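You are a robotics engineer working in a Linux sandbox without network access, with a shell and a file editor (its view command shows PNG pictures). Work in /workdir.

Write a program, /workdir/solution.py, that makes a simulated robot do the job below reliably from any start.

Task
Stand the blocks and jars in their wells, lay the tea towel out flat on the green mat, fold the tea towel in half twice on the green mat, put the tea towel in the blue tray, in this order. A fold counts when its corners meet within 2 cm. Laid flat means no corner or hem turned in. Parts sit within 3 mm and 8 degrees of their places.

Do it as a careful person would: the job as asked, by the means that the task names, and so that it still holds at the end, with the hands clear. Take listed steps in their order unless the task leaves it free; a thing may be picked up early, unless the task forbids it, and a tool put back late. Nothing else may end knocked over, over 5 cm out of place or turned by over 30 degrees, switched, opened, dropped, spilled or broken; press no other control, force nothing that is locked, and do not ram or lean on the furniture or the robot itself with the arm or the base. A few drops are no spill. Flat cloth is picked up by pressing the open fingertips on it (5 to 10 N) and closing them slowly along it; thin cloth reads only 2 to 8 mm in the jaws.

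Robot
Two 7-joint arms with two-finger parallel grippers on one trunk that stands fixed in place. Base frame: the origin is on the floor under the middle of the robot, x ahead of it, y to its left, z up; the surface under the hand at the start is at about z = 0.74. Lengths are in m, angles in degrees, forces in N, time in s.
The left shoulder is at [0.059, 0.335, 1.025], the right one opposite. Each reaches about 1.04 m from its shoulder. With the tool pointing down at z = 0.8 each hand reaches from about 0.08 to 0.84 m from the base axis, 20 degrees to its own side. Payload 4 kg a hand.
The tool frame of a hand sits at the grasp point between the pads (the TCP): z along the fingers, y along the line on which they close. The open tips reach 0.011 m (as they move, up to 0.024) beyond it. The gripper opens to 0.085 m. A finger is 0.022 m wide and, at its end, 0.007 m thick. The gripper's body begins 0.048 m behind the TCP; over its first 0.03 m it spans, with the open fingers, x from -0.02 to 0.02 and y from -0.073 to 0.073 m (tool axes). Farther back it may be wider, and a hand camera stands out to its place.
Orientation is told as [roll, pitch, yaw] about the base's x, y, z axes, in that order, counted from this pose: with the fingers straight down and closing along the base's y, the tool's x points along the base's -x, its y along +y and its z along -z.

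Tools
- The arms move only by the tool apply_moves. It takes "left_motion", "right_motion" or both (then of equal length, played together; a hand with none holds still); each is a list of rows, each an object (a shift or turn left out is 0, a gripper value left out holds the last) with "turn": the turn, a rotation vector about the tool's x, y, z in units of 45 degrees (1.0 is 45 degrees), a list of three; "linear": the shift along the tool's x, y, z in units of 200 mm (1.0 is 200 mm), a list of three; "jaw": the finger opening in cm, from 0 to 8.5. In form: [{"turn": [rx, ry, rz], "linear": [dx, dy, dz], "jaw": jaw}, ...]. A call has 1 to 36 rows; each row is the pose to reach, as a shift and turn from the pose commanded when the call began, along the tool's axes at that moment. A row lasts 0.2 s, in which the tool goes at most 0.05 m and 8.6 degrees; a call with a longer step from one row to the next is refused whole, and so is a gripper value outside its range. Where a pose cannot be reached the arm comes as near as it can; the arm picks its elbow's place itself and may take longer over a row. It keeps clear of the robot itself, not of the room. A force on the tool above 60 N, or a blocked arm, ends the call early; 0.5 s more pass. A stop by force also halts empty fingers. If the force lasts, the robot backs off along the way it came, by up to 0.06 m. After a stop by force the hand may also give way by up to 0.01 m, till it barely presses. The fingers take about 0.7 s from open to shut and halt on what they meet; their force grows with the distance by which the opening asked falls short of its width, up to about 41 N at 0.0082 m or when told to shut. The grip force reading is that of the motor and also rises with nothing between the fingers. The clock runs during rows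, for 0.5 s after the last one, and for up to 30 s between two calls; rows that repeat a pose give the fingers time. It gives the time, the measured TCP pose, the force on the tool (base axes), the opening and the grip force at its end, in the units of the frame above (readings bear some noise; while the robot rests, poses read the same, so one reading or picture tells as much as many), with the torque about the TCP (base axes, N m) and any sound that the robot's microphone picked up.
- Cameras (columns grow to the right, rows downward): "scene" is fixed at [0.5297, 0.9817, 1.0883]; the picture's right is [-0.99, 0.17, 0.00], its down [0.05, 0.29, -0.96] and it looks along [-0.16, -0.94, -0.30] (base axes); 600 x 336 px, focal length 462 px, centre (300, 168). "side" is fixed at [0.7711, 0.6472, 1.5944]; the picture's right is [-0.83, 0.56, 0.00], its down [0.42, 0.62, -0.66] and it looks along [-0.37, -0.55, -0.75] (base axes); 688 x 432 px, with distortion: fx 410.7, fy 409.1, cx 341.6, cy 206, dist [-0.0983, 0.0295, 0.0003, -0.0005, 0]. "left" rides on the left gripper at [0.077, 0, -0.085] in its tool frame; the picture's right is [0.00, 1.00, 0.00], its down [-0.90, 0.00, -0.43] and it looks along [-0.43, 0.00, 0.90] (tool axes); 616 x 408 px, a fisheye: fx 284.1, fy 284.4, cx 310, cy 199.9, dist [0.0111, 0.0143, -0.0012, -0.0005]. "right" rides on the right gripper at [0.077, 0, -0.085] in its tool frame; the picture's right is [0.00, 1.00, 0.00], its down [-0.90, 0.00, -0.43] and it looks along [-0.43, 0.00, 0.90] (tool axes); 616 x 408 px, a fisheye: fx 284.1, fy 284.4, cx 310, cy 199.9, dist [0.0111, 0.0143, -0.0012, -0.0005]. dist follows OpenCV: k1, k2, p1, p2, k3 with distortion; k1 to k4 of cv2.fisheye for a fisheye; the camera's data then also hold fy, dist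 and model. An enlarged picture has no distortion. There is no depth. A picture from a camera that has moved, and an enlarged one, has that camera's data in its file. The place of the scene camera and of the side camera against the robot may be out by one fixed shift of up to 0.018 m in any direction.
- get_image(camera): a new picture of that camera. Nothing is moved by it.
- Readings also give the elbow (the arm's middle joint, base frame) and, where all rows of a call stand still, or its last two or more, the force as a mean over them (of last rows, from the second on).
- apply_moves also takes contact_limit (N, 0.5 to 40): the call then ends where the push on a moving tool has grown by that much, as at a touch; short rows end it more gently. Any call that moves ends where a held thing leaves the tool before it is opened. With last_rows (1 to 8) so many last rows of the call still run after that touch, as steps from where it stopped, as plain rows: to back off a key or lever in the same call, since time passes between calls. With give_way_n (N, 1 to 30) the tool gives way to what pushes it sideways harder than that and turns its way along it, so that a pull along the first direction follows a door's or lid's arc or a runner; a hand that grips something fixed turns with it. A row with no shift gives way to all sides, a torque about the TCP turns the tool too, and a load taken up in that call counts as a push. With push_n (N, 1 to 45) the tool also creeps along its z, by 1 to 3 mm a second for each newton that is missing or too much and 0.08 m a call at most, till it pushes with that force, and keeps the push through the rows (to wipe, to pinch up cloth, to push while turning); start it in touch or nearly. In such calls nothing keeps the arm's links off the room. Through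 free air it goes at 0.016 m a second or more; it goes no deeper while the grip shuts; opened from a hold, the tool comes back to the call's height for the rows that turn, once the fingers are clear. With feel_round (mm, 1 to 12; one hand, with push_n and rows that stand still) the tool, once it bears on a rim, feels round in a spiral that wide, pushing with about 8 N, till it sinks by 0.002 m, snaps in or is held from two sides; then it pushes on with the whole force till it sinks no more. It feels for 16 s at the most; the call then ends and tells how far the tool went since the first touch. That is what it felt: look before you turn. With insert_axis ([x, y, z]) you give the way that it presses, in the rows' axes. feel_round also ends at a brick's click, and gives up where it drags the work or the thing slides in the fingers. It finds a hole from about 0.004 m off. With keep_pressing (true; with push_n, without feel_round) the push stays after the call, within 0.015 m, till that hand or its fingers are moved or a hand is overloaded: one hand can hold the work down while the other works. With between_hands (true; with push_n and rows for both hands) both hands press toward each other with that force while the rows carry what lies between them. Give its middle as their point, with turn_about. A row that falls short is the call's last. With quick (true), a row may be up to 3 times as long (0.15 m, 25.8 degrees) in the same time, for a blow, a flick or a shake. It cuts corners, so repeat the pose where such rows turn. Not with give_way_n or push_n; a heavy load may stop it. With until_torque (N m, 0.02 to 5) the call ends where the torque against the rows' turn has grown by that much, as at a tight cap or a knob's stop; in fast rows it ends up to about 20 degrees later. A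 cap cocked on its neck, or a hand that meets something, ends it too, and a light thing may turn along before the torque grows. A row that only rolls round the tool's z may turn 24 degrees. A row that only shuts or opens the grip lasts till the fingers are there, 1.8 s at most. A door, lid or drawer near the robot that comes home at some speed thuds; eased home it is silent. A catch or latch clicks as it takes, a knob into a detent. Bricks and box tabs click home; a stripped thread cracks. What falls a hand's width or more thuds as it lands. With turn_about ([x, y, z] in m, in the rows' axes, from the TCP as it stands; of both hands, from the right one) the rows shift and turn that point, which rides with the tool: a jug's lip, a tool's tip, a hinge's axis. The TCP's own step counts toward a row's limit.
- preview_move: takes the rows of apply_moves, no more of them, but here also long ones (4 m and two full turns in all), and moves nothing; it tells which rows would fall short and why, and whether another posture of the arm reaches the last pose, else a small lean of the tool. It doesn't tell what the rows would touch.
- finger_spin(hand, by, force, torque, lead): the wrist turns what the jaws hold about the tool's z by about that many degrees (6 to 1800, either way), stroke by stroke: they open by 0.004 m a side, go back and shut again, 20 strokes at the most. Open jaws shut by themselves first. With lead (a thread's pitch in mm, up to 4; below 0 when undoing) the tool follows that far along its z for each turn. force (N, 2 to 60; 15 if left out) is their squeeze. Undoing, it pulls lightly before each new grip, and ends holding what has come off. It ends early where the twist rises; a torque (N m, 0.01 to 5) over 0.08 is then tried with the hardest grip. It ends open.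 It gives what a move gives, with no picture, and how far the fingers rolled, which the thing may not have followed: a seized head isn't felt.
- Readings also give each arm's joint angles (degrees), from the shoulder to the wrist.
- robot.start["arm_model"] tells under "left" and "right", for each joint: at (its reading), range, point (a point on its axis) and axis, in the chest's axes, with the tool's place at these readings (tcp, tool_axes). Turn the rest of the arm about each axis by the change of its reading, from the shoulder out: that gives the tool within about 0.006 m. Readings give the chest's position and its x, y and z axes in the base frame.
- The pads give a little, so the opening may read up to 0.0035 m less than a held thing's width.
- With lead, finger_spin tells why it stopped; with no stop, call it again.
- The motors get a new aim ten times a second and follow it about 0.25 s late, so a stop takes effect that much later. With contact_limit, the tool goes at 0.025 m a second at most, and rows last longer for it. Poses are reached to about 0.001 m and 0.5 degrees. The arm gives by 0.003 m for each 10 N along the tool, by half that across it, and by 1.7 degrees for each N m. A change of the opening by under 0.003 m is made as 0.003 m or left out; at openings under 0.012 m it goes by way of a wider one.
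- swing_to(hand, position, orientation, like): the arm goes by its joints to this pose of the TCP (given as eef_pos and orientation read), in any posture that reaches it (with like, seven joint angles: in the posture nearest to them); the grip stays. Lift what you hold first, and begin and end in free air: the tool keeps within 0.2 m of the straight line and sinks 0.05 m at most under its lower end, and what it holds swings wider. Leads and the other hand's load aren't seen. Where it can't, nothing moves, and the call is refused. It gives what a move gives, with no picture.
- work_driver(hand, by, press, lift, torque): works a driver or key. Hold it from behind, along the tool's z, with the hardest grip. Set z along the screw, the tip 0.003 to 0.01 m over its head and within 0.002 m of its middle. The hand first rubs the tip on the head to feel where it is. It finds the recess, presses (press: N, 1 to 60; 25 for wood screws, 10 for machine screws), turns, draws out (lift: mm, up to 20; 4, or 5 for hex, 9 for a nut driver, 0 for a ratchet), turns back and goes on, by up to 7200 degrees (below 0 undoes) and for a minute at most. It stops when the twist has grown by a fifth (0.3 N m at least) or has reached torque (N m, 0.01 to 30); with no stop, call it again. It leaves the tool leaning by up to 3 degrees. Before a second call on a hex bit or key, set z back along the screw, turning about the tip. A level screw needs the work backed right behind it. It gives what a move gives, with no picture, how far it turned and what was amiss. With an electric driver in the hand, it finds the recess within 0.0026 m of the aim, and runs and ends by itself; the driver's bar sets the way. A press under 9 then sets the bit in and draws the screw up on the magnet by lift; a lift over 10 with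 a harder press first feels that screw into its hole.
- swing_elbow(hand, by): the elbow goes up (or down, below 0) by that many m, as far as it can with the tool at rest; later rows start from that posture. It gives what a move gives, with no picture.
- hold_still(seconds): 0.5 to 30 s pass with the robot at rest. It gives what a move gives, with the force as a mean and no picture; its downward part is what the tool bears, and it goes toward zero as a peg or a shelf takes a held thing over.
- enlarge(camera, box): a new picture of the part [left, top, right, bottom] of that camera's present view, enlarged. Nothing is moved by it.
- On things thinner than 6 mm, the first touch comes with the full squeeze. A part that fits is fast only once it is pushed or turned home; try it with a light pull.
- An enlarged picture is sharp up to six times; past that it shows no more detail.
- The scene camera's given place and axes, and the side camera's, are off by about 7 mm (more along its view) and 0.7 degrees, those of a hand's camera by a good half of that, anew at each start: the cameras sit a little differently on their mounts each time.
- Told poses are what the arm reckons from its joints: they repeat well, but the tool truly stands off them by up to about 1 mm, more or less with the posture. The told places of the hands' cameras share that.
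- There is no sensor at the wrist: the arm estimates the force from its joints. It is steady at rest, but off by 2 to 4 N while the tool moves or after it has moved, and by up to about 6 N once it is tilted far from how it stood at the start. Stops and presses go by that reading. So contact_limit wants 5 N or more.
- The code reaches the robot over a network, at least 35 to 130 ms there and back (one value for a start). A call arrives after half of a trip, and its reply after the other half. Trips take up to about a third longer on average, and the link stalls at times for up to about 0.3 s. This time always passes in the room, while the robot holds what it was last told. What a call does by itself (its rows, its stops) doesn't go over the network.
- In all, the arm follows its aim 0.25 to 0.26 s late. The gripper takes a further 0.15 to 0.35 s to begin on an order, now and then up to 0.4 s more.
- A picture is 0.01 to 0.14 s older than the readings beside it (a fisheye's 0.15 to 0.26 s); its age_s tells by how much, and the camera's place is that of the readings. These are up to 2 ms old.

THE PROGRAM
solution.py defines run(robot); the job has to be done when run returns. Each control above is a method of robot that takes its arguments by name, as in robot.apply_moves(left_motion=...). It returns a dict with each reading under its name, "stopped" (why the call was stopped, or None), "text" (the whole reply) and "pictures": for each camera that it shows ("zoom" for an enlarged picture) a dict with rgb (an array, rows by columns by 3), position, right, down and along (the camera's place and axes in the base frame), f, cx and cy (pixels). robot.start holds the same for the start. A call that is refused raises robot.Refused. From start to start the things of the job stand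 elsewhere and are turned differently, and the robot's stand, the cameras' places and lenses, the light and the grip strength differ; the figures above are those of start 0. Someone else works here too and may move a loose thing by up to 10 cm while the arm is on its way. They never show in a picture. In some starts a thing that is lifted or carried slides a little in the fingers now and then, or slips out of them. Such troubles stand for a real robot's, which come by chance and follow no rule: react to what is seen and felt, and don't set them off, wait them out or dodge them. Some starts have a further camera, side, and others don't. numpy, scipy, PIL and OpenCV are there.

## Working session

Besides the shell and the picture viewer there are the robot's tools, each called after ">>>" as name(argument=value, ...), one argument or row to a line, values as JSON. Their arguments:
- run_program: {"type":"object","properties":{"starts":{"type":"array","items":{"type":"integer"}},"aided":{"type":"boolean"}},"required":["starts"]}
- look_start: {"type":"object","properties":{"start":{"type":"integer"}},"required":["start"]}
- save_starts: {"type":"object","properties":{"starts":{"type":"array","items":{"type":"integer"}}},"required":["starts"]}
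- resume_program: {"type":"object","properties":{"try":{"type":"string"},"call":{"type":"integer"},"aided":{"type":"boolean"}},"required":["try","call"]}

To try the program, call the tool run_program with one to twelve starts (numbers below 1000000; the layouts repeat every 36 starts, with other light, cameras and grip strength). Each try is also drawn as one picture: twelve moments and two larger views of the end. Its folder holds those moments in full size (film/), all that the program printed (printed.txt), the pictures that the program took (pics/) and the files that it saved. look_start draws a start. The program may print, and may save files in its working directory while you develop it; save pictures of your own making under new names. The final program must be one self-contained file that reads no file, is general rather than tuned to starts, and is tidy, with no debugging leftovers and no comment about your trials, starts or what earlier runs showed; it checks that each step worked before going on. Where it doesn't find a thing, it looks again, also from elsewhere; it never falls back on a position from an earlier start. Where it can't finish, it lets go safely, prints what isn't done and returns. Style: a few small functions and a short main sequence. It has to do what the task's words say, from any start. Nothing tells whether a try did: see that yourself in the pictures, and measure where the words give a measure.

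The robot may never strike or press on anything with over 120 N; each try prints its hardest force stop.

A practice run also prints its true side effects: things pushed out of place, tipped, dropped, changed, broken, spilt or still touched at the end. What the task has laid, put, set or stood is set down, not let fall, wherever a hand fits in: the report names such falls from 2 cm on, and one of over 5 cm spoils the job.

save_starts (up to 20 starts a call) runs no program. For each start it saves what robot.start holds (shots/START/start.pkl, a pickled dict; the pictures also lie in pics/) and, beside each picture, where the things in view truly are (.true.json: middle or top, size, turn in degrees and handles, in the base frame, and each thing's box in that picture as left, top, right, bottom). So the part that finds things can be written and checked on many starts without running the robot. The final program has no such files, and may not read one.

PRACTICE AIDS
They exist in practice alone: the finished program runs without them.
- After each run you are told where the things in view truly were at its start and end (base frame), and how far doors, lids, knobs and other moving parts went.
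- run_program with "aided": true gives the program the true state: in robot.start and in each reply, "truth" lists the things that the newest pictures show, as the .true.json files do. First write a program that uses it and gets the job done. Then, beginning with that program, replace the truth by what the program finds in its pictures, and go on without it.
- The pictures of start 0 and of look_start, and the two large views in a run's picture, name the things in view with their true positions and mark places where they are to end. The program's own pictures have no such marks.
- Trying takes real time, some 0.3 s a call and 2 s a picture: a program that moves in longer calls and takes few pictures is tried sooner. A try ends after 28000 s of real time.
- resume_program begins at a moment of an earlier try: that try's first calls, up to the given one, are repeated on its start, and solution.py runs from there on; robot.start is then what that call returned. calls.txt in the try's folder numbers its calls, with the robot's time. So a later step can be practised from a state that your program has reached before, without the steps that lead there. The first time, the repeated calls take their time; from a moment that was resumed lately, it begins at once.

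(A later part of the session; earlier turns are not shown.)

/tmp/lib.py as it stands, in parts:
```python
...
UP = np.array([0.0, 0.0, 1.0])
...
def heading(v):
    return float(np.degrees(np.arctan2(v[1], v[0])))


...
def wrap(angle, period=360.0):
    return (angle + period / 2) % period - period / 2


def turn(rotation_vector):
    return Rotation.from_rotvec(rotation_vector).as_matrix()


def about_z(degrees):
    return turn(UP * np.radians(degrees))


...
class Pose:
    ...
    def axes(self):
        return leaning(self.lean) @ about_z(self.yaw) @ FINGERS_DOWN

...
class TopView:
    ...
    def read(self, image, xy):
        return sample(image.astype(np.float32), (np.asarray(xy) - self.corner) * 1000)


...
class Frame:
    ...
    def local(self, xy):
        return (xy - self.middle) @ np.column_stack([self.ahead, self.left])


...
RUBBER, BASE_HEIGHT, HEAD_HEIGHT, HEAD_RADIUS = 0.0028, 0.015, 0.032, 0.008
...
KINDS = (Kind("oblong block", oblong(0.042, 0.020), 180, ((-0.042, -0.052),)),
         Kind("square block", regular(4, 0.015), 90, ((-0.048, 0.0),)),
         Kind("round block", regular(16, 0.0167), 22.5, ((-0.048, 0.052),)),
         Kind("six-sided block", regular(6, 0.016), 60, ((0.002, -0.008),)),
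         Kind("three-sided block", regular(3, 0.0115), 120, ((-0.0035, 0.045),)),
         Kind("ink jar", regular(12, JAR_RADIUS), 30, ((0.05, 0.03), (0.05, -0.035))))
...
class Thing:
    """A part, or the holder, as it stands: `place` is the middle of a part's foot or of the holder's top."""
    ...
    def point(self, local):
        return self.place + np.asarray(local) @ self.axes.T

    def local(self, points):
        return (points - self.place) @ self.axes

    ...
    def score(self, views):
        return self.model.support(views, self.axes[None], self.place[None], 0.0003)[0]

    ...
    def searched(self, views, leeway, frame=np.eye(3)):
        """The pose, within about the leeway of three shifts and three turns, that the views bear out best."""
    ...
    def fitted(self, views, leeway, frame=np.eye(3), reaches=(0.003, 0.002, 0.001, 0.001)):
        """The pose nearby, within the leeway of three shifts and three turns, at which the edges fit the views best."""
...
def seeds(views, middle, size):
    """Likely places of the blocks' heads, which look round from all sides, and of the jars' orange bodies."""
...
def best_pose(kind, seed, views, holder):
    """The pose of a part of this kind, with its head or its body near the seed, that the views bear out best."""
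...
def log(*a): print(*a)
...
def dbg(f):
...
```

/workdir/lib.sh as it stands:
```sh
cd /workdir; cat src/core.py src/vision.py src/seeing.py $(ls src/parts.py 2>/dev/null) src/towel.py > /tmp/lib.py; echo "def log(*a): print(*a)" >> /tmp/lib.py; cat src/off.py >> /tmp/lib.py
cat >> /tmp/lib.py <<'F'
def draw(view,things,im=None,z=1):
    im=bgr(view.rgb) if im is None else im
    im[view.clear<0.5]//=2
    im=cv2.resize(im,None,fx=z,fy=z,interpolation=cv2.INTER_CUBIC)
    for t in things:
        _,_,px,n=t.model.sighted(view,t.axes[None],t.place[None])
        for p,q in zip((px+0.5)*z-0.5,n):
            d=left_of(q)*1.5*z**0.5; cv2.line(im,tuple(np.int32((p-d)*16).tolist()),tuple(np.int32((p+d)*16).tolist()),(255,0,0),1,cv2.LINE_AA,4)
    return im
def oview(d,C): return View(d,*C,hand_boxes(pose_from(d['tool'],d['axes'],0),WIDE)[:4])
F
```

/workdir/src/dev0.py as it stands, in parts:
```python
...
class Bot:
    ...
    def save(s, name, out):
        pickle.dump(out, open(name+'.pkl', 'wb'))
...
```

```bash
cd /workdir; bash lib.sh; cat > /tmp/k.py <<'E'
from z import *
rows=[]
VARS={'prior':None,'firm':((0.001,0.001,0.0001,0.002,0.003,0.05),1),'firmfit':((0.001,0.001,0.0001,0.002,0.003,0.05),0),
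 'yaw':((0.001,0.001,0.0001,0.002,0.003,0.12),1),'yawfit':((0.001,0.001,0.0001,0.002,0.003,0.12),0),'tight':((0.0004,0.0008,0.0001,0.002,0.003,0.1),1),'pitch':((0.0005,0.001,0.0001,0.01,0.03,0.1),1)}
for r in sorted(glob.glob('runs/026_*')):
    L=open(r+'/log.txt').read()
    for m in re.finditer(r'held (\d+) (.{5}) tilt (\d+) .*? \| slid (\[.*?\]) (\[.*?\])\n(holder)?',L):
        if not m[6]: continue
        d=dbg(r+'/p%03d_held.pkl'%int(m[1])); p=d['parts'][0]; A=d['tool'].axes; V=d['views']
        ax=turn(A@np.radians(eval(m[5]))).T@p.axes; head=p.point(UP*HEAD_HEIGHT)-A@np.array(eval(m[4]))/1000
        prior=Thing(p.model,ax,head-ax@(UP*HEAD_HEIGHT),p.kind)
        c=prior.point([0,0,0.02]); q=min(d['truth'],key=lambda t:np.linalg.norm(t['centre']-c))
        out=[]
        for k,v in VARS.items():
            t=prior
            if v:
                if v[1]: t=t.searched(V,v[0],A)
                t=t.fitted(V,v[0],A,(0.001,0.0006) if v[1] else (0.002,0.001,0.0006))
            if t.kind.period==120: e=min((t.point(about_z(s)@[0.0057,0,0.02])-q['centre'] for s in (0,120,240)),key=np.linalg.norm)
            else: e=t.point([0,0,0.021 if t.kind.is_jar else 0.02])-q['centre']
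            out.append([*(A.T@e*1000)[:2],wrap(heading(t.axes[:,0])-q['yaw'],30) if t.kind.period>30 else 0,t.score(V)])
        out=np.array(out); rows.append(out)
        print(r[-3:],m[1],m[2],q['tilt'],'lean %.0f'%np.linalg.norm(d['tool'].lean),' | '.join('%4.1f %4.1f %4.1f'%tuple(o[:3]) for o in out),'sc %.2f'%out[1,3],flush=True)
R=np.array(rows); np.save('/tmp/k.npy',R)
for i,k in enumerate(VARS): print(k,'med',np.median(R[:,i,:3],0).round(2),'p50',np.percentile(abs(R[:,i,:3]),50,0).round(2),'p90',np.percentile(abs(R[:,i,:3]),90,0).round(2))
E
time python3 /tmp/k.py
```

```text
109 58 round 1 lean 0  0.3 -0.4  0.0 |  0.4 -1.0  0.0 |  0.4 -0.9  0.0 |  0.4 -1.0  0.0 |  0.4 -0.9  0.0 |  0.4 -1.0  0.0 |  0.4 -1.0  0.0 sc 0.34
109 81 ink j 0 lean 0 -0.6 -1.0  0.0 | -0.9 -0.9  0.0 | -0.9 -0.9  0.0 | -0.9 -0.9  0.0 | -0.8 -0.9  0.0 | -0.9 -0.9  0.0 | -0.9 -0.8  0.0 sc 0.40
109 104 six-s 2 lean 0  0.5  0.2  0.2 | -0.2  0.4  0.8 |  0.3 -0.2 -0.8 | -0.2  0.5  0.9 |  0.3 -0.2 -0.9 |  0.0  0.2 -0.1 |  0.2  0.0 -0.3 sc 0.26
109 126 oblon 2 lean 0  0.5  0.5  0.0 |  0.2  0.4  1.0 |  0.3  0.2  0.4 |  0.2  0.5  1.3 |  0.3  0.2  0.4 |  0.2  0.3  0.5 |  0.3  0.2  0.5 sc 0.30
109 148 ink j 0 lean 0  0.2  0.9  0.0 | -0.1 -0.6  0.0 | -0.1 -0.5  0.0 | -0.2 -0.7  0.0 | -0.2 -0.5  0.0 | -0.2 -0.6  0.0 |  0.2 -0.4  0.0 sc 0.41
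109 171 three 1 lean 10  0.2  0.1 -0.5 |  0.2 -0.8 -0.7 |  0.2 -0.8 -0.7 |  0.2 -0.8 -0.8 |  0.2 -0.8 -0.7 |  0.2 -0.8 -0.8 |  0.1 -0.8 -0.6 sc 0.40
112 58 round 1 lean 0 -0.4  0.1  0.0 | -0.4  0.1  0.0 | -0.4  0.1  0.0 | -0.4  0.2  0.0 | -0.4  0.1  0.0 | -0.4  0.2  0.0 | -0.3  0.1  0.0 sc 0.38
112 81 six-s 1 lean 0 -0.4  0.1 -0.3 | -0.4 -0.1 -0.4 | -0.5 -0.0 -0.3 | -0.5 -0.1 -0.4 | -0.5 -0.0 -0.3 | -0.4 -0.1 -0.3 | -0.4 -0.0 -0.2 sc 0.43
112 103 oblon 1 lean 0  0.7 -0.1 -0.0 |  0.5 -1.2 -3.4 |  0.7  0.3  0.7 |  0.5 -1.2 -3.4 |  0.7  0.3  0.8 |  0.5 -1.0 -4.0 |  0.6 -1.4 -3.5 sc 0.38
112 126 ink j 0 lean 0 -0.6 -0.8  0.0 | -0.4  0.6  0.0 | -0.4  0.5  0.0 | -0.4  0.5  0.0 | -0.3  0.5  0.0 | -0.5  0.5  0.0 | -0.3  0.6  0.0 sc 0.50
112 148 three 0 lean 10 -1.1 -0.5  0.4 | -0.1  0.1  0.4 | -0.7 -0.2 -0.1 | -1.0  0.3  1.3 | -0.7 -0.2 -0.2 | -1.0  0.3  1.2 | -0.5  0.1  0.3 sc 0.43
112 171 squar 0 lean 10 -0.2  0.2 -0.6 | -0.2  0.7 -0.6 | -0.2  0.7 -0.6 | -0.1  0.7 -0.6 | -0.2  0.7 -0.6 | -0.2  0.7 -0.6 | -0.1  0.8 -0.9 sc 0.42
114 58 six-s 1 lean 0  1.4 -0.3  0.2 |  1.0 -0.4  0.4 |  1.0 -0.4  0.3 |  1.0 -0.4  0.3 |  1.0 -0.4  0.3 |  1.0 -0.4  0.3 |  1.0 -0.2  0.7 sc 0.41
114 80 oblon 2 lean 0  0.4 -0.7  0.7 | -0.0 -0.3  0.1 |  0.0 -0.4  0.2 | -0.0 -0.4  0.1 |  0.0 -0.4  0.2 | -0.0 -0.4  0.1 |  0.0 -0.4  0.2 sc 0.34
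114 102 round 0 lean 0  1.0 -0.7  0.0 |  0.8 -0.2  0.0 |  0.9 -0.2  0.0 |  0.9 -0.2  0.0 |  0.9 -0.2  0.0 |  0.8 -0.2  0.0 |  0.9 -0.2  0.0 sc 0.34
114 125 ink j 0 lean 0  0.5 -1.2  0.0 |  0.2 -0.2  0.0 | -0.1 -0.3  0.0 | -0.1 -0.3  0.0 |  0.0 -0.4  0.0 | -0.0 -0.4  0.0 |  0.1 -0.2  0.0 sc 0.39
114 148 ink j 1 lean 0 -0.2  0.7  0.0 | -0.4  0.4  0.0 | -0.3  0.7  0.0 | -0.2  0.2  0.0 | -0.4  0.5  0.0 | -0.2  0.4  0.0 | -0.2  0.5  0.0 sc 0.43
114 204 three 0 lean 0 -0.0 -0.8  0.2 | -0.1 -0.2  0.9 | -0.1 -0.7 -1.0 | -0.5  0.1  2.0 | -0.1 -0.7 -1.0 | -0.2 -0.2  0.8 | -0.1 -0.2  0.6 sc 0.29
115 58 oblon 7 lean 0 -0.4 -0.7 -1.2 |  0.7  0.5 -1.8 | -0.9 -0.2 -1.0 |  0.7  0.5 -2.0 | -0.9 -0.2 -1.0 |  0.6  0.6 -1.7 |  0.4  1.2  0.9 sc 0.32
115 81 six-s 0 lean 0 -0.1  0.1 -0.5 | -0.0  0.2  2.0 |  0.1 -0.4 -0.2 | -0.0  0.1  1.7 |  0.1 -0.4 -0.2 | -0.1  0.2  1.8 |  0.1 -0.3 -0.1 sc 0.33
115 103 round 0 lean 0  0.2  0.4  0.0 | -0.0  0.7  0.0 |  0.3  0.3  0.0 |  0.4  0.5  0.0 |  0.3  0.3  0.0 |  0.2  0.6  0.0 |  0.4  0.5  0.0 sc 0.27
115 126 three 1 lean 0 -0.0  0.5 -0.5 | -0.5  1.2  2.3 | -0.2 -0.0 -0.8 | -0.4  1.2  2.2 | -0.2 -0.0 -0.8 | -0.3  1.2  2.4 | -0.6  1.1  0.5 sc 0.33
115 148 ink j 0 lean 1 -0.5  0.4  0.0 | -0.7  0.1  0.0 | -0.5  0.1  0.0 | -0.9  0.1  0.0 | -0.6  0.1  0.0 | -0.6  0.1  0.0 | -0.2  0.0  0.0 sc 0.42
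115 171 squar 1 lean 0  0.2  0.6 -0.7 | -0.1 -0.5 -0.5 | -0.0 -0.5 -0.5 | -0.1 -0.5 -0.5 | -0.0 -0.5 -0.5 | -0.1 -0.5 -0.5 | -0.0 -0.5 -0.6 sc 0.38
117 58 oblon 2 lean 0 -0.2  0.6 -0.0 | -0.7  0.9 -0.3 | -0.6  0.3 -0.3 | -0.7  0.9 -0.3 | -0.6  0.3 -0.3 | -0.7  0.8 -0.6 | -0.8  0.9 -0.5 sc 0.38
117 81 six-s 1 lean 1 -0.8  0.6 -0.2 | -0.9 -0.4  0.4 | -0.9 -0.4  0.3 | -0.9 -0.4  0.4 | -0.9 -0.4  0.4 | -0.9 -0.3  0.4 | -0.8 -0.4  0.4 sc 0.39
117 104 round 0 lean 0 -0.7 -1.0  0.0 | -0.5 -1.0  0.0 | -0.4 -1.1  0.0 | -0.4 -1.1  0.0 | -0.4 -1.0  0.0 | -0.4 -1.0  0.0 | -0.4 -1.2  0.0 sc 0.37
117 110 round 0 lean 1 -0.8 -0.7  0.0 | -3.6 -1.2  0.0 | -0.3 -1.0  0.0 | -3.6 -1.1  0.0 | -1.1 -0.9  0.0 | -1.5  1.4  0.0 | -3.3 -1.2  0.0 sc 0.35
117 133 ink j 0 lean 0 -0.8 -0.9  0.0 | -1.2 -1.0  0.0 | -1.4 -0.9  0.0 | -1.3 -1.0  0.0 | -1.4 -0.9  0.0 | -1.2 -1.0  0.0 | -0.9 -1.2  0.0 sc 0.41
117 156 ink j 1 lean 0 -0.6 -0.4  0.0 | -1.8 -0.8  0.0 | -0.9 -0.9  0.0 | -1.6 -0.7  0.0 | -0.6 -0.8  0.0 | -1.6 -0.7  0.0 | -1.1 -0.8  0.0 sc 0.41
117 179 squar 1 lean 0  0.1  0.8 -0.2 | -0.8  1.0 -0.0 | -0.7 -0.4  0.2 | -0.7 -0.4  0.2 | -0.7 -0.4  0.3 | -0.8  1.1 -0.0 | -0.7 -0.6  0.0 sc 0.30
117 201 three 0 lean 10 -1.0 -1.0  0.3 | -1.5 -0.9 -0.1 | -2.0 -0.7  1.5 | -1.5 -0.9 -0.1 | -2.1 -0.7  1.6 | -1.6 -0.8 -0.0 | -1.9 -0.6 -0.3 sc 0.32
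124 58 round 0 lean 0 -0.2 -1.3  0.0 | -0.6 -1.0  0.0 | -0.7 -1.0  0.0 | -1.0 -0.1  0.0 | -0.7 -1.0  0.0 | -0.7 -0.4  0.0 | -0.7 -0.3  0.0 sc 0.37
124 81 six-s 0 lean 0  0.7  0.2  0.8 | -0.2  0.7  0.5 |  0.2 -0.2  0.5 | -0.8  0.9  4.8 |  0.2 -0.2  0.5 |  0.2 -0.1  0.6 |  0.0  0.2  1.8 sc 0.29
124 110 ink j 0 lean 0 -0.5  0.3  0.0 | -0.9 -0.1  0.0 | -0.8 -0.0  0.0 | -0.9 -0.0  0.0 | -0.8 -0.0  0.0 | -0.8 -0.0  0.0 | -0.5  0.0  0.0 sc 0.46
124 133 squar 0 lean 0 -0.6 -1.1 -0.2 | -0.7 -0.5 -0.2 | -0.7 -0.5 -0.2 | -0.8 -0.5 -0.2 | -0.7 -0.5 -0.2 | -0.7 -0.5 -0.2 | -0.7 -0.6 -0.3 sc 0.40
124 161 ink j 0 lean 0 -0.5 -0.1  0.0 | -1.2 -0.0  0.0 | -0.9 -0.0  0.0 | -1.1 -0.0  0.0 | -1.0 -0.1  0.0 | -1.2 -0.1  0.0 | -0.6 -0.1  0.0 sc 0.45
124 217 three 0 lean 0 -0.3 -0.3 -0.1 | -0.4  0.0  2.0 | -0.4 -0.9 -0.2 | -0.3  0.3  2.5 | -0.4 -0.9 -0.2 | -0.4 -0.8 -0.1 | -0.6  0.3  1.0 sc 0.32
124 248 oblon 0 lean 0  0.6  0.0 -0.0 | -0.5 -0.9  0.2 |  0.2  0.2  0.0 | -0.5 -0.9  0.1 |  0.2  0.2  0.0 | -0.2 -0.3  0.4 | -0.4 -0.8  0.3 sc 0.29
125 58 oblon 1 lean 0 -0.3 -0.2 -0.1 | -0.5  0.5  2.5 | -0.1 -0.2  0.4 | -0.1 -0.2  0.5 | -0.1 -0.2  0.4 | -0.1 -0.2  0.4 | -0.2 -0.3  0.4 sc 0.30
125 80 round 0 lean 0  0.1 -0.8  0.0 | -0.6 -0.2  0.0 | -0.7 -0.3  0.0 | -0.6 -0.2  0.0 | -0.7 -0.3  0.0 | -0.6 -0.3  0.0 | -0.6 -0.3  0.0 sc 0.38
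125 108 ink j 0 lean 0 -0.6 -0.4  0.0 | -0.6  0.3  0.0 | -0.5  0.4  0.0 | -0.7  0.3  0.0 | -0.5  0.4  0.0 | -0.6  0.3  0.0 | -0.6  0.4  0.0 sc 0.49
125 130 six-s 1 lean 0 -1.5 -0.3 -0.6 | -0.4  0.9  0.3 | -1.1  0.7 -0.1 | -0.5  1.0  0.5 | -1.1  0.7 -0.1 | -0.7  0.9  0.4 | -0.7  1.0  0.4 sc 0.46
125 152 three 0 lean 10 -0.8 -0.3 -0.2 | -0.8  0.4 -0.1 | -1.4 -0.0 -0.6 | -0.9  0.4 -0.1 | -1.4 -0.0 -0.6 | -0.8  0.4  0.2 | -0.8  0.7 -0.6 sc 0.42
125 174 squar 1 lean 0 -0.8  0.1 -0.2 | -0.3  0.4  0.1 | -0.2  0.3  0.1 | -0.3  0.4  0.2 | -0.2  0.3  0.1 | -0.4  0.5  1.1 | -0.3  0.4  0.2 sc 0.36
125 202 ink j 0 lean 0 -0.5 -0.1  0.0 | -0.3  0.6  0.0 | -0.3  0.4  0.0 | -0.2  0.5  0.0 | -0.3  0.3  0.0 | -0.2  0.6  0.0 | -0.4  0.5  0.0 sc 0.44
130 58 six-s 0 lean 0  1.1 -0.4  0.2 |  1.0  0.8  2.8 |  1.3  0.0  0.5 |  1.1  0.9  3.1 |  1.3  0.0  0.5 |  1.0  0.7  2.6 |  0.7  0.5  2.6 sc 0.37
130 81 oblon 1 lean 0  0.1 -0.8  0.0 |  0.3 -0.3  0.0 |  0.4 -0.3 -0.0 |  0.3 -0.2  0.2 |  0.4 -0.3 -0.0 |  0.3 -0.2  0.1 |  0.4 -0.3  0.1 sc 0.40
130 103 ink j 0 lean 0  0.8 -0.2  0.0 |  0.1  0.1  0.0 |  0.0  0.0  0.0 |  0.0  0.1  0.0 |  0.1  0.1  0.0 |  0.1  0.1  0.0 |  0.2  0.1  0.0 sc 0.45
130 126 round 0 lean 0  1.0 -0.2  0.0 |  0.9  0.1  0.0 |  1.0  0.0  0.0 |  1.0  0.1  0.0 |  1.0  0.0  0.0 |  0.9  0.0  0.0 |  1.0 -0.0  0.0 sc 0.37
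130 149 squar 1 lean 0  1.1 -0.6  0.0 |  1.0  0.0 -0.5 |  1.0  0.0 -0.5 |  0.7 -0.3 -1.9 |  1.0  0.0 -0.5 |  0.3 -0.9 -4.3 |  1.0  0.0 -0.5 sc 0.38
130 172 ink j 0 lean 0  0.7 -0.1  0.0 |  0.6 -0.3  0.0 |  0.7 -0.2  0.0 |  0.7 -0.3  0.0 |  0.7 -0.2  0.0 |  0.7 -0.3  0.0 |  1.2 -0.2  0.0 sc 0.44
130 195 three 1 lean 0  0.4  0.0  0.3 | -1.0 -0.5  0.0 | -0.9 -0.4  0.2 | -0.8 -0.4  0.2 | -0.9 -0.4  0.1 | -0.6 -0.4  0.3 | -0.7  1.0  3.2 sc 0.40
134 58 round 0 lean 0 -0.5 -0.1  0.0 | -1.5  0.3  0.0 | -0.9 -0.7  0.0 | -1.1  0.5  0.0 | -0.9 -0.7  0.0 | -1.0  0.5  0.0 | -1.0  0.1  0.0 sc 0.26
134 81 six-s 1 lean 0  0.2 -0.1  0.1 | -0.1 -1.2  0.8 | -0.1 -1.2  0.8 | -0.1 -1.2  0.8 | -0.1 -1.2  0.8 | -0.1 -1.2  0.8 | -0.1 -1.2  0.7 sc 0.38
134 103 ink j 1 lean 0 -0.6 -0.6  0.0 | -1.1 -1.4  0.0 | -1.1 -1.2  0.0 | -1.0 -1.3  0.0 | -1.0 -1.2  0.0 | -1.0 -1.4  0.0 | -0.7 -1.4  0.0 sc 0.38
134 125 three 0 lean 0 -1.1  0.5  0.2 | -1.5  0.5  2.3 | -1.4 -0.5  0.4 | -1.4  0.5  2.3 | -1.4 -0.5  0.4 | -1.3  0.6  2.1 | -1.5  0.6  0.7 sc 0.29
134 148 oblon 2 lean 10 -0.1 -0.1 -0.1 | -1.0  0.7  4.1 | -0.4 -1.4 -1.4 | -1.0  0.6  4.3 | -0.4 -1.4 -1.6 | -1.0  0.6  4.4 | -0.8  0.7  4.3 sc 0.35
134 224 ink j 1 lean 0 -0.9  0.4  0.0 | -1.5 -0.6  0.0 | -1.4 -0.6  0.0 | -1.4 -0.5  0.0 | -1.4 -0.6  0.0 | -1.4 -0.6  0.0 | -1.0 -0.7  0.0 sc 0.49
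134 254 squar 1 lean 0  0.4 -0.1  0.2 | -1.0  0.2  3.5 | -0.3 -1.0  0.2 | -1.1  0.2  3.6 | -0.3 -1.0  0.2 | -0.5 -0.3  2.4 | -0.8  0.2  3.6 sc 0.28
134 290 squar 1 lean 0 -1.0  0.3 -0.2 | -1.3 -1.2 -0.1 | -1.3 -1.2 -0.0 | -2.0 -1.7  0.2 | -1.3 -1.2 -0.0 | -1.2 -1.2 -0.1 | -1.4 -1.4 -1.0 sc 0.38
134 296 squar 8 lean 5 -6.3 -1.7 -3.2 | -5.1 -1.8 -3.0 | -5.2 -1.9 -2.5 | -5.2 -1.9 -2.5 | -5.2 -1.9 -2.5 | -5.8 -2.5 -2.1 | -4.6 -1.7 -1.9 sc 0.25
134 344 three 1 lean 0  3.2  0.7  0.7 |  3.4  0.5  0.2 |  3.4  0.5  0.2 |  3.4  0.6  0.2 |  3.4  0.5  0.2 |  3.4  0.6  0.2 |  3.4  0.5  0.4 sc 0.28
134 348 three 1 lean 0  3.0  0.4 -0.3 |  3.6  0.6  0.1 |  3.3 -0.3  0.0 |  3.6  0.6  0.0 |  3.3 -0.3  0.0 |  3.6  0.6  0.0 |  3.6  0.6  0.0 sc 0.30
134 353 three 4 lean 0  3.7  1.2  0.0 |  3.0  1.1  1.9 |  2.8  0.7  2.0 |  3.0  1.2  2.0 |  2.8  0.7  2.1 |  3.0  1.1  2.0 |  3.0  1.1  1.9 sc 0.27
134 384 round 3 lean 0 -0.2 -0.5  0.0 | -0.9  0.2  0.0 | -0.6 -0.6  0.0 | -1.3  0.1  0.0 | -0.8 -0.8  0.0 | -0.6 -0.3  0.0 | -0.5 -0.5  0.0 sc 0.35
137 58 round 0 lean 0 -0.1 -0.0  0.0 | -0.5 -0.5  0.0 | -0.5 -0.5  0.0 | -0.5 -0.5  0.0 | -0.5 -0.5  0.0 | -0.5 -0.5  0.0 | -0.4 -0.7  0.0 sc 0.34
137 95 six-s 3 lean 0 -0.6  0.1 -0.4 | -0.9  0.3  0.5 | -0.4  0.1 -0.4 | -0.8  0.3  0.3 | -0.4  0.1 -0.4 | -0.8  0.3  0.2 | -0.7  0.4  0.6 sc 0.40
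137 117 three 0 lean 0 -0.6 -0.7 -0.3 | -0.9 -1.0 -0.8 | -0.9 -1.0 -0.8 | -0.9 -1.0 -0.9 | -0.9 -1.0 -0.8 | -0.9 -1.0 -0.7 | -1.3 -1.1 -1.0 sc 0.33
137 139 ink j 0 lean 0 -0.4  0.1  0.0 | -0.7 -0.7  0.0 | -0.5 -0.5  0.0 | -0.6 -0.7  0.0 | -0.6 -0.6  0.0 | -0.5 -0.7  0.0 | -0.1 -0.4  0.0 sc 0.38
137 161 squar 2 lean 1  0.0 -0.2 -0.8 | -0.3 -1.2 -2.2 | -0.1 -0.8 -0.5 | -0.3 -1.3 -2.3 | -0.1 -0.8 -0.5 | -0.1 -0.8 -0.3 | -0.2 -1.1 -1.4 sc 0.36
137 208 oblon 1 lean 1  0.1  0.5 -0.4 | -0.6 -0.9  0.6 | -0.0 -0.5 -0.0 | -0.4 -0.8  0.4 | -0.0 -0.5 -0.0 | -0.3 -0.8  0.1 | -0.4 -0.8  0.2 sc 0.32
137 255 ink j 0 lean 0 -0.1 -0.3  0.0 | -0.6 -0.4  0.0 | -0.5 -0.2  0.0 | -0.6 -0.3  0.0 | -0.5 -0.3  0.0 | -0.5 -0.4  0.0 | -0.3 -0.4  0.0 sc 0.43
139 64 ink j 0 lean 0 -0.3  0.0  0.0 | -0.5  0.2  0.0 | -0.5  0.2  0.0 | -0.5  0.2  0.0 | -0.5  0.2  0.0 | -0.4  0.2  0.0 | -0.3  0.2  0.0 sc 0.46
139 93 ink j 0 lean 0 -0.1  0.1  0.0 | -0.5 -0.0  0.0 | -0.3  0.3  0.0 | -0.4  0.0  0.0 | -0.5  0.1  0.0 | -0.2  0.1  0.0 |  0.1 -0.0  0.0 sc 0.46
139 138 squar 3 lean 0  1.2 -0.3 -2.7 |  0.7 -0.1 -1.5 |  0.7 -0.1 -1.5 |  0.7 -0.1 -1.4 |  0.7 -0.2 -1.5 |  0.7 -0.1 -1.5 |  0.7 -0.1 -1.4 sc 0.36
139 160 three 1 lean 0  0.3  0.9 -0.5 | -0.7 -0.4  0.0 | -1.2  0.1  0.3 | -1.4 -0.1 -0.2 | -1.1  0.1  0.3 | -1.2  0.2  0.3 | -1.0 -0.3  0.1 sc 0.35
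139 182 oblon 1 lean 1  0.5  0.1 -0.2 | -0.2  1.0  1.8 |  0.5  0.7 -0.3 | -0.1  1.0  1.6 |  0.5  0.7 -0.3 |  0.4  0.7 -0.3 |  0.2  1.0  0.6 sc 0.31
139 212 round 0 lean 0  1.3  0.3  0.0 |  1.1  0.2  0.0 |  1.1  0.2  0.0 |  1.1  0.2  0.0 |  1.1  0.2  0.0 |  1.0  0.2  0.0 |  1.1  0.2  0.0 sc 0.35
139 234 six-s 1 lean 30 -0.0 -0.3  0.3 |  0.5 -0.6 -0.0 |  0.5 -0.6  0.0 |  0.5 -0.6 -0.1 |  0.5 -0.6  0.0 |  0.5 -0.6 -0.0 |  0.5 -0.6 -0.2 sc 0.39
140 58 round 0 lean 0  0.5  0.3  0.0 |  1.2 -0.5  0.0 |  1.1 -0.5  0.0 |  1.1 -0.5  0.0 |  1.1 -0.5  0.0 |  1.1 -0.5  0.0 |  1.1 -0.5  0.0 sc 0.36
140 80 six-s 1 lean 0  0.5 -0.7 -0.4 |  0.2 -1.2  0.0 |  0.2 -1.3 -0.0 |  0.2 -1.2  0.0 |  0.2 -1.2  0.0 |  0.2 -0.5  2.4 |  0.2 -1.3  0.1 sc 0.35
140 103 ink j 0 lean 0 -0.5 -0.0  0.0 | -0.8 -0.6  0.0 | -0.9 -0.6  0.0 | -1.0 -0.6  0.0 | -0.8 -0.6  0.0 | -0.9 -0.6  0.0 | -0.8 -0.6  0.0 sc 0.47
140 126 oblon 1 lean 0  1.3  0.3 -0.0 |  0.2 -1.2 -3.7 |  0.7  0.2  0.5 |  0.3 -1.2 -3.6 |  0.7  0.2  0.6 |  0.4 -1.1 -3.2 |  0.4 -2.0 -6.0 sc 0.37
140 132 oblon 2 lean 1  0.1 -1.7 -6.7 | -2.2 -2.1 -6.4 | -1.4 -1.5 -4.5 | -2.0 -2.3 -4.8 | -1.3 -1.4 -4.5 | -1.3 -2.1 -6.3 | -1.3 -2.3 -4.9 sc 0.34
140 155 three 0 lean 0  0.4 -0.0 -0.2 |  0.3 -0.8 -1.2 |  0.4 -0.6 -0.5 |  0.3 -0.8 -1.2 |  0.4 -0.6 -0.6 |  0.3 -0.8 -1.1 |  0.3 -0.8 -0.9 sc 0.37
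prior med [-0.06 -0.09  0.  ] p50 [0.5  0.36 0.06] p90 [1.13 0.95 0.64]
firm med [-0.43 -0.15  0.  ] p50 [0.62 0.53 0.06] p90 [1.49 1.19 2.29]
firmfit med [-0.33 -0.28  0.  ] p50 [0.52 0.41 0.08] p90 [1.35 1.   0.83]
yaw med [-0.43 -0.17  0.  ] p50 [0.67 0.5  0.16] p90 [1.46 1.17 2.4 ]
yawfit med [-0.33 -0.33  0.  ] p50 [0.61 0.41 0.07] p90 [1.35 1.   0.87]
tight med [-0.36 -0.24  0.  ] p50 [0.59 0.53 0.09] p90 [1.26 1.07 2.26]
pitch med [-0.3  -0.21  0.  ] p50 [0.57 0.5  0.19] p90 [1.29 1.2  1.84]
real	0m39.081s
user	0m38.208s
sys	0m0.245s
```

```bash
cd /workdir; grep -v "^#" runs/026_start109/log.txt | grep -v "^holder\|^lowered\|^felt\|^slides" | cut -c1-170 | head -70; ls runs/026_*/p*none.pkl; cat > /tmp/j2.py <<'E'
from z import *
for f in sorted(glob.glob('runs/026_start109/p*_none.pkl'))[:2]:
    d=dbg(f); V=d['views']; T=[t for t in d['truth'] if 'square' in t['name']][0]; c=np.array(T['centre']); print(f,T)
    heads,bodies=seeds(V,c,(0.09,0.09)); print([((s-c).round(3),round(float(v),2)) for s,v in heads])
    for s,_ in heads:
        p=best_pose(KINDS[1],s,V,d['holder']); print((p.point(UP*.02)-c).round(4),p.tilt,p.score(V))
    print(d['holder'].local(c))
E
python3 /tmp/j2.py
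```

```text
{'steps': 12, 'tries': 1, 'open': 0, 'slide': 0.04, 'sweep': 1, 'bias': 0.003, 'w2': 0.04, 'd': 0.02, 'wt': 0.072, 'inn': 0.018}
CAL [-0.49, 0.3811, 0.0156] [-0.0021, 0.0043, -0.0019, 0.4037, 0.1206, 0.1257] 0.0001
CAL [0.0288, -0.2245, -0.2708] [0.002, 0.0013, -0.0046, 0.4037, 0.1206, 0.1255] 0.0003
survey 44 ink j tilt 2 sc 0.54 | ink j tilt 0 d [0.1, 0.8, 0.5] yaw 1.3
survey 44 round tilt 1 sc 0.53 | round tilt 0 d [0.0, 0.9, 0.2] yaw 11.3
survey 44 ink j tilt 0 sc 0.52 | ink j tilt 0 d [-0.4, 0.8, 0.6] yaw -5.7
survey 44 oblon tilt 1 sc 0.48 | oblon tilt 0 d [-0.2, 0.5, -0.2] yaw -0.2
survey 44 six-s tilt 20 sc 0.45 | six-s tilt 22 d [0.1, 0.8, 0.6] yaw -3.3
survey 44 three tilt 4 sc 0.44 | three tilt 0 d [5.4, 8.7, 2.0] yaw -0.1
survey 44 squar tilt 30 sc 0.43 | squar tilt 35 d [0.1, 0.4, 1.3] yaw -0.1
loose 50 round tilt 0 sc 0.53 | round tilt 0 d [0.1, 0.7, 0.6] yaw 12.0
PLAN round block 30 (-168, [0.0, 0.0]) (-157, [-0.0, 0.0])
hover 53 round tilt 0 sc 0.50 | round tilt 0 d [-0.1, 0.7, 0.3] yaw 11.4
held 58 round tilt 0 sc 0.34 | round tilt 1 d [-0.0, 1.0, -0.1] yaw 11.0 | slid [0.1, -0.6, 0.0] [-0.1, -0.0, 0.5]
loose 73 ink j tilt 1 sc 0.50 | ink j tilt 0 d [-0.3, 0.7, 0.6] yaw 11.6
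PLAN ink jar 30 (-130, [0.0, 0.0]) (-157, [-0.0, 0.0])
hover 76 ink j tilt 0 sc 0.52 | ink j tilt 0 d [-0.6, 0.2, -0.2] yaw 10.3
held 81 ink j tilt 1 sc 0.47 | ink j tilt 0 d [-2.4, -0.1, -2.2] yaw 11.6 | slid [-1.9, 0.1, 2.4] [-0.3, 1.3, -1.6]
loose 96 six-s tilt 20 sc 0.46 | six-s tilt 21 d [0.4, 0.8, 0.3] yaw -3.8
PLAN six-sided block 30 (-121, [-0.0, -20.0]) (-152, [-0.0, -0.0])
hover 99 six-s tilt 21 sc 0.46 | six-s tilt 21 d [-0.2, 1.0, 0.7] yaw -3.9
held 104 six-s tilt 0 sc 0.26 | six-s tilt 2 d [0.1, -0.5, 0.0] yaw 0.9 | slid [-0.7, 0.3, -0.1] [0.0, -0.0, -0.7]
loose 118 oblon tilt 0 sc 0.51 | oblon tilt 0 d [0.1, 0.7, 0.6] yaw 0.0
PLAN oblong block 30 (-171, [-0.0, -0.0]) (-155, [-0.0, -0.0])
hover 121 oblon tilt 0 sc 0.49 | oblon tilt 0 d [-0.1, 1.0, 0.2] yaw -0.2
held 126 oblon tilt 0 sc 0.36 | oblon tilt 2 d [-4.3, -1.9, -12.6] yaw -1.2 | slid [-5.3, -0.5, 12.4] [-0.2, 0.4, 1.2]
loose 140 ink j tilt 1 sc 0.49 | ink j tilt 0 d [-0.1, 0.7, 0.8] yaw -5.5
PLAN ink jar 30 (-135, [-0.0, 0.0]) (-167, [-0.0, -0.0])
hover 143 ink j tilt 0 sc 0.51 | ink j tilt 0 d [-0.7, -0.1, -0.2] yaw -2.7
held 148 ink j tilt 2 sc 0.48 | ink j tilt 0 d [-0.5, 0.5, -0.6] yaw -6.6 | slid [-0.3, -1.5, 1.2] [-0.2, -1.9, 3.6]
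loose 163 three tilt 1 sc 0.45 | three tilt 0 d [5.6, 8.5, 0.8] yaw 0.7
PLAN three-sided block 30 (-146, [-8.0, -6.0]) (-169, [-10.0, -2.0])
hover 166 three tilt 0 sc 0.50 | three tilt 0 d [4.8, 8.3, 0.0] yaw 0.4
held 171 three tilt 0 sc 0.40 | three tilt 1 d [8.5, 5.8, -0.1] yaw -0.8 | slid [-0.0, -0.9, 0.0] [-0.0, 0.1, 0.3]
none 185 nothing
TROUBLE a part is not where it was seen
survey 193 squar tilt 34 sc 0.47 | squar tilt 34 d [0.6, 0.5, 1.0] yaw -0.8
none 199 nothing
TROUBLE a part is not where it was seen
survey 207 squar tilt 33 sc 0.47 | squar tilt 34 d [0.3, 0.7, 1.0] yaw 0.3
none 213 nothing
TROUBLE a part is not where it was seen
survey 221 squar tilt 33 sc 0.47 | squar tilt 34 d [0.6, 0.5, 1.2] yaw 0.8
none 227 nothing
TROUBLE a part is not where it was seen
PARTS FAILED not in a well: square block
== PARTS
TRAY [0.3306, -0.2222] -3.4028 0.2151 0.2788
tion.py", line 1365, in look
    dbg_towel(self, towel)
    ~~~~~~~~~^^^^^^^^^^^^^
  File "solution.py", line 1754, in dbg_towel
    n=w.arms.robot.n; cv2.imwrite('t%03d.jpg'%n,draw_towel(t))
                                                ~~~~~~~~~~^^^
  File "solution.py", line 1751, in draw_towel
    for a,b in t.long_hems()[:1]: cv2.line(im,px(a.place),px(b.place),(255,255,0),1)
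               ^^^^^^^^^^^
AttributeError: 'Towel' object has no attribute 'long_hems'. Did you mean: 'long_hem'?

runs/026_start109/p185_none.pkl
runs/026_start109/p199_none.pkl
runs/026_start109/p213_none.pkl
runs/026_start109/p227_none.pkl
runs/026_start112/p211_none.pkl
runs/026_start114/p163_none.pkl
runs/026_start114/p229_none.pkl
runs/026_start114/p243_none.pkl
runs/026_start114/p257_none.pkl
runs/026_start115/p211_none.pkl
runs/026_start124/p176_none.pkl
runs/026_start130/p231_none.pkl
runs/026_start130/p245_none.pkl
runs/026_start134/p163_none.pkl
runs/026_start134/p310_none.pkl
runs/026_start134/p316_none.pkl
runs/026_start139/p107_none.pkl
runs/026_start140/p223_none.pkl
runs/026_start140/p229_none.pkl
runs/026_start140/p243_none.pkl
runs/026_start140/p257_none.pkl
runs/026_start140/p271_none.pkl
runs/026_start109/p185_none.pkl {'name': 'square printing block', 'centre': [0.223, 0.579, 0.764], 'size': [0.03, 0.03, 0.04], 'yaw': 110.0, 'tilt': 34, 'foot_top_z': [0.739, 0.789]}
[(array([ 0.001,  0.001, -0.001]), 0.53), (array([-0.007, -0.003,  0.015]), 0.46), (array([ 0.001, -0.005, -0.017]), 0.32), (array([ 0.035,  0.021, -0.017]), 0.31)]
[-0.0117 -0.0014 -0.0011] 81.41099627765423 0.16016547845841275
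[0.0004 0.0005 0.0011] 34.07964124028431 0.4640349551301618
[-0.013  -0.01   -0.0095] 98.86632750948816 0.10221127050547486
[ 0.0417  0.0315 -0.0113] 107.28494614114891 0.05428963571218359
[-0.2742  0.0859 -0.003 ]
runs/026_start109/p199_none.pkl {'name': 'square printing block', 'centre': [0.223, 0.579, 0.764], 'size': [0.03, 0.03, 0.04], 'yaw': 110.0, 'tilt': 34, 'foot_top_z': [0.739, 0.789]}
[(array([ 0.001,  0.001, -0.001]), 0.54), (array([-0.011, -0.003,  0.019]), 0.47), (array([ 0.001, -0.005, -0.017]), 0.35), (array([ 0.035,  0.021, -0.017]), 0.33)]
[-0.0119  0.0002 -0.0025] 79.72204041401308 0.14979919554338386
[-0.0032  0.0002  0.0026] 25.369241407941207 0.15769056435251852
[-0.0102 -0.0113 -0.0104] 106.52525576222865 0.12330509277839806
[ 0.0252  0.0185 -0.0127] 107.96393727613672 0.07861670877635628
[-0.2742  0.0859 -0.003 ]
```

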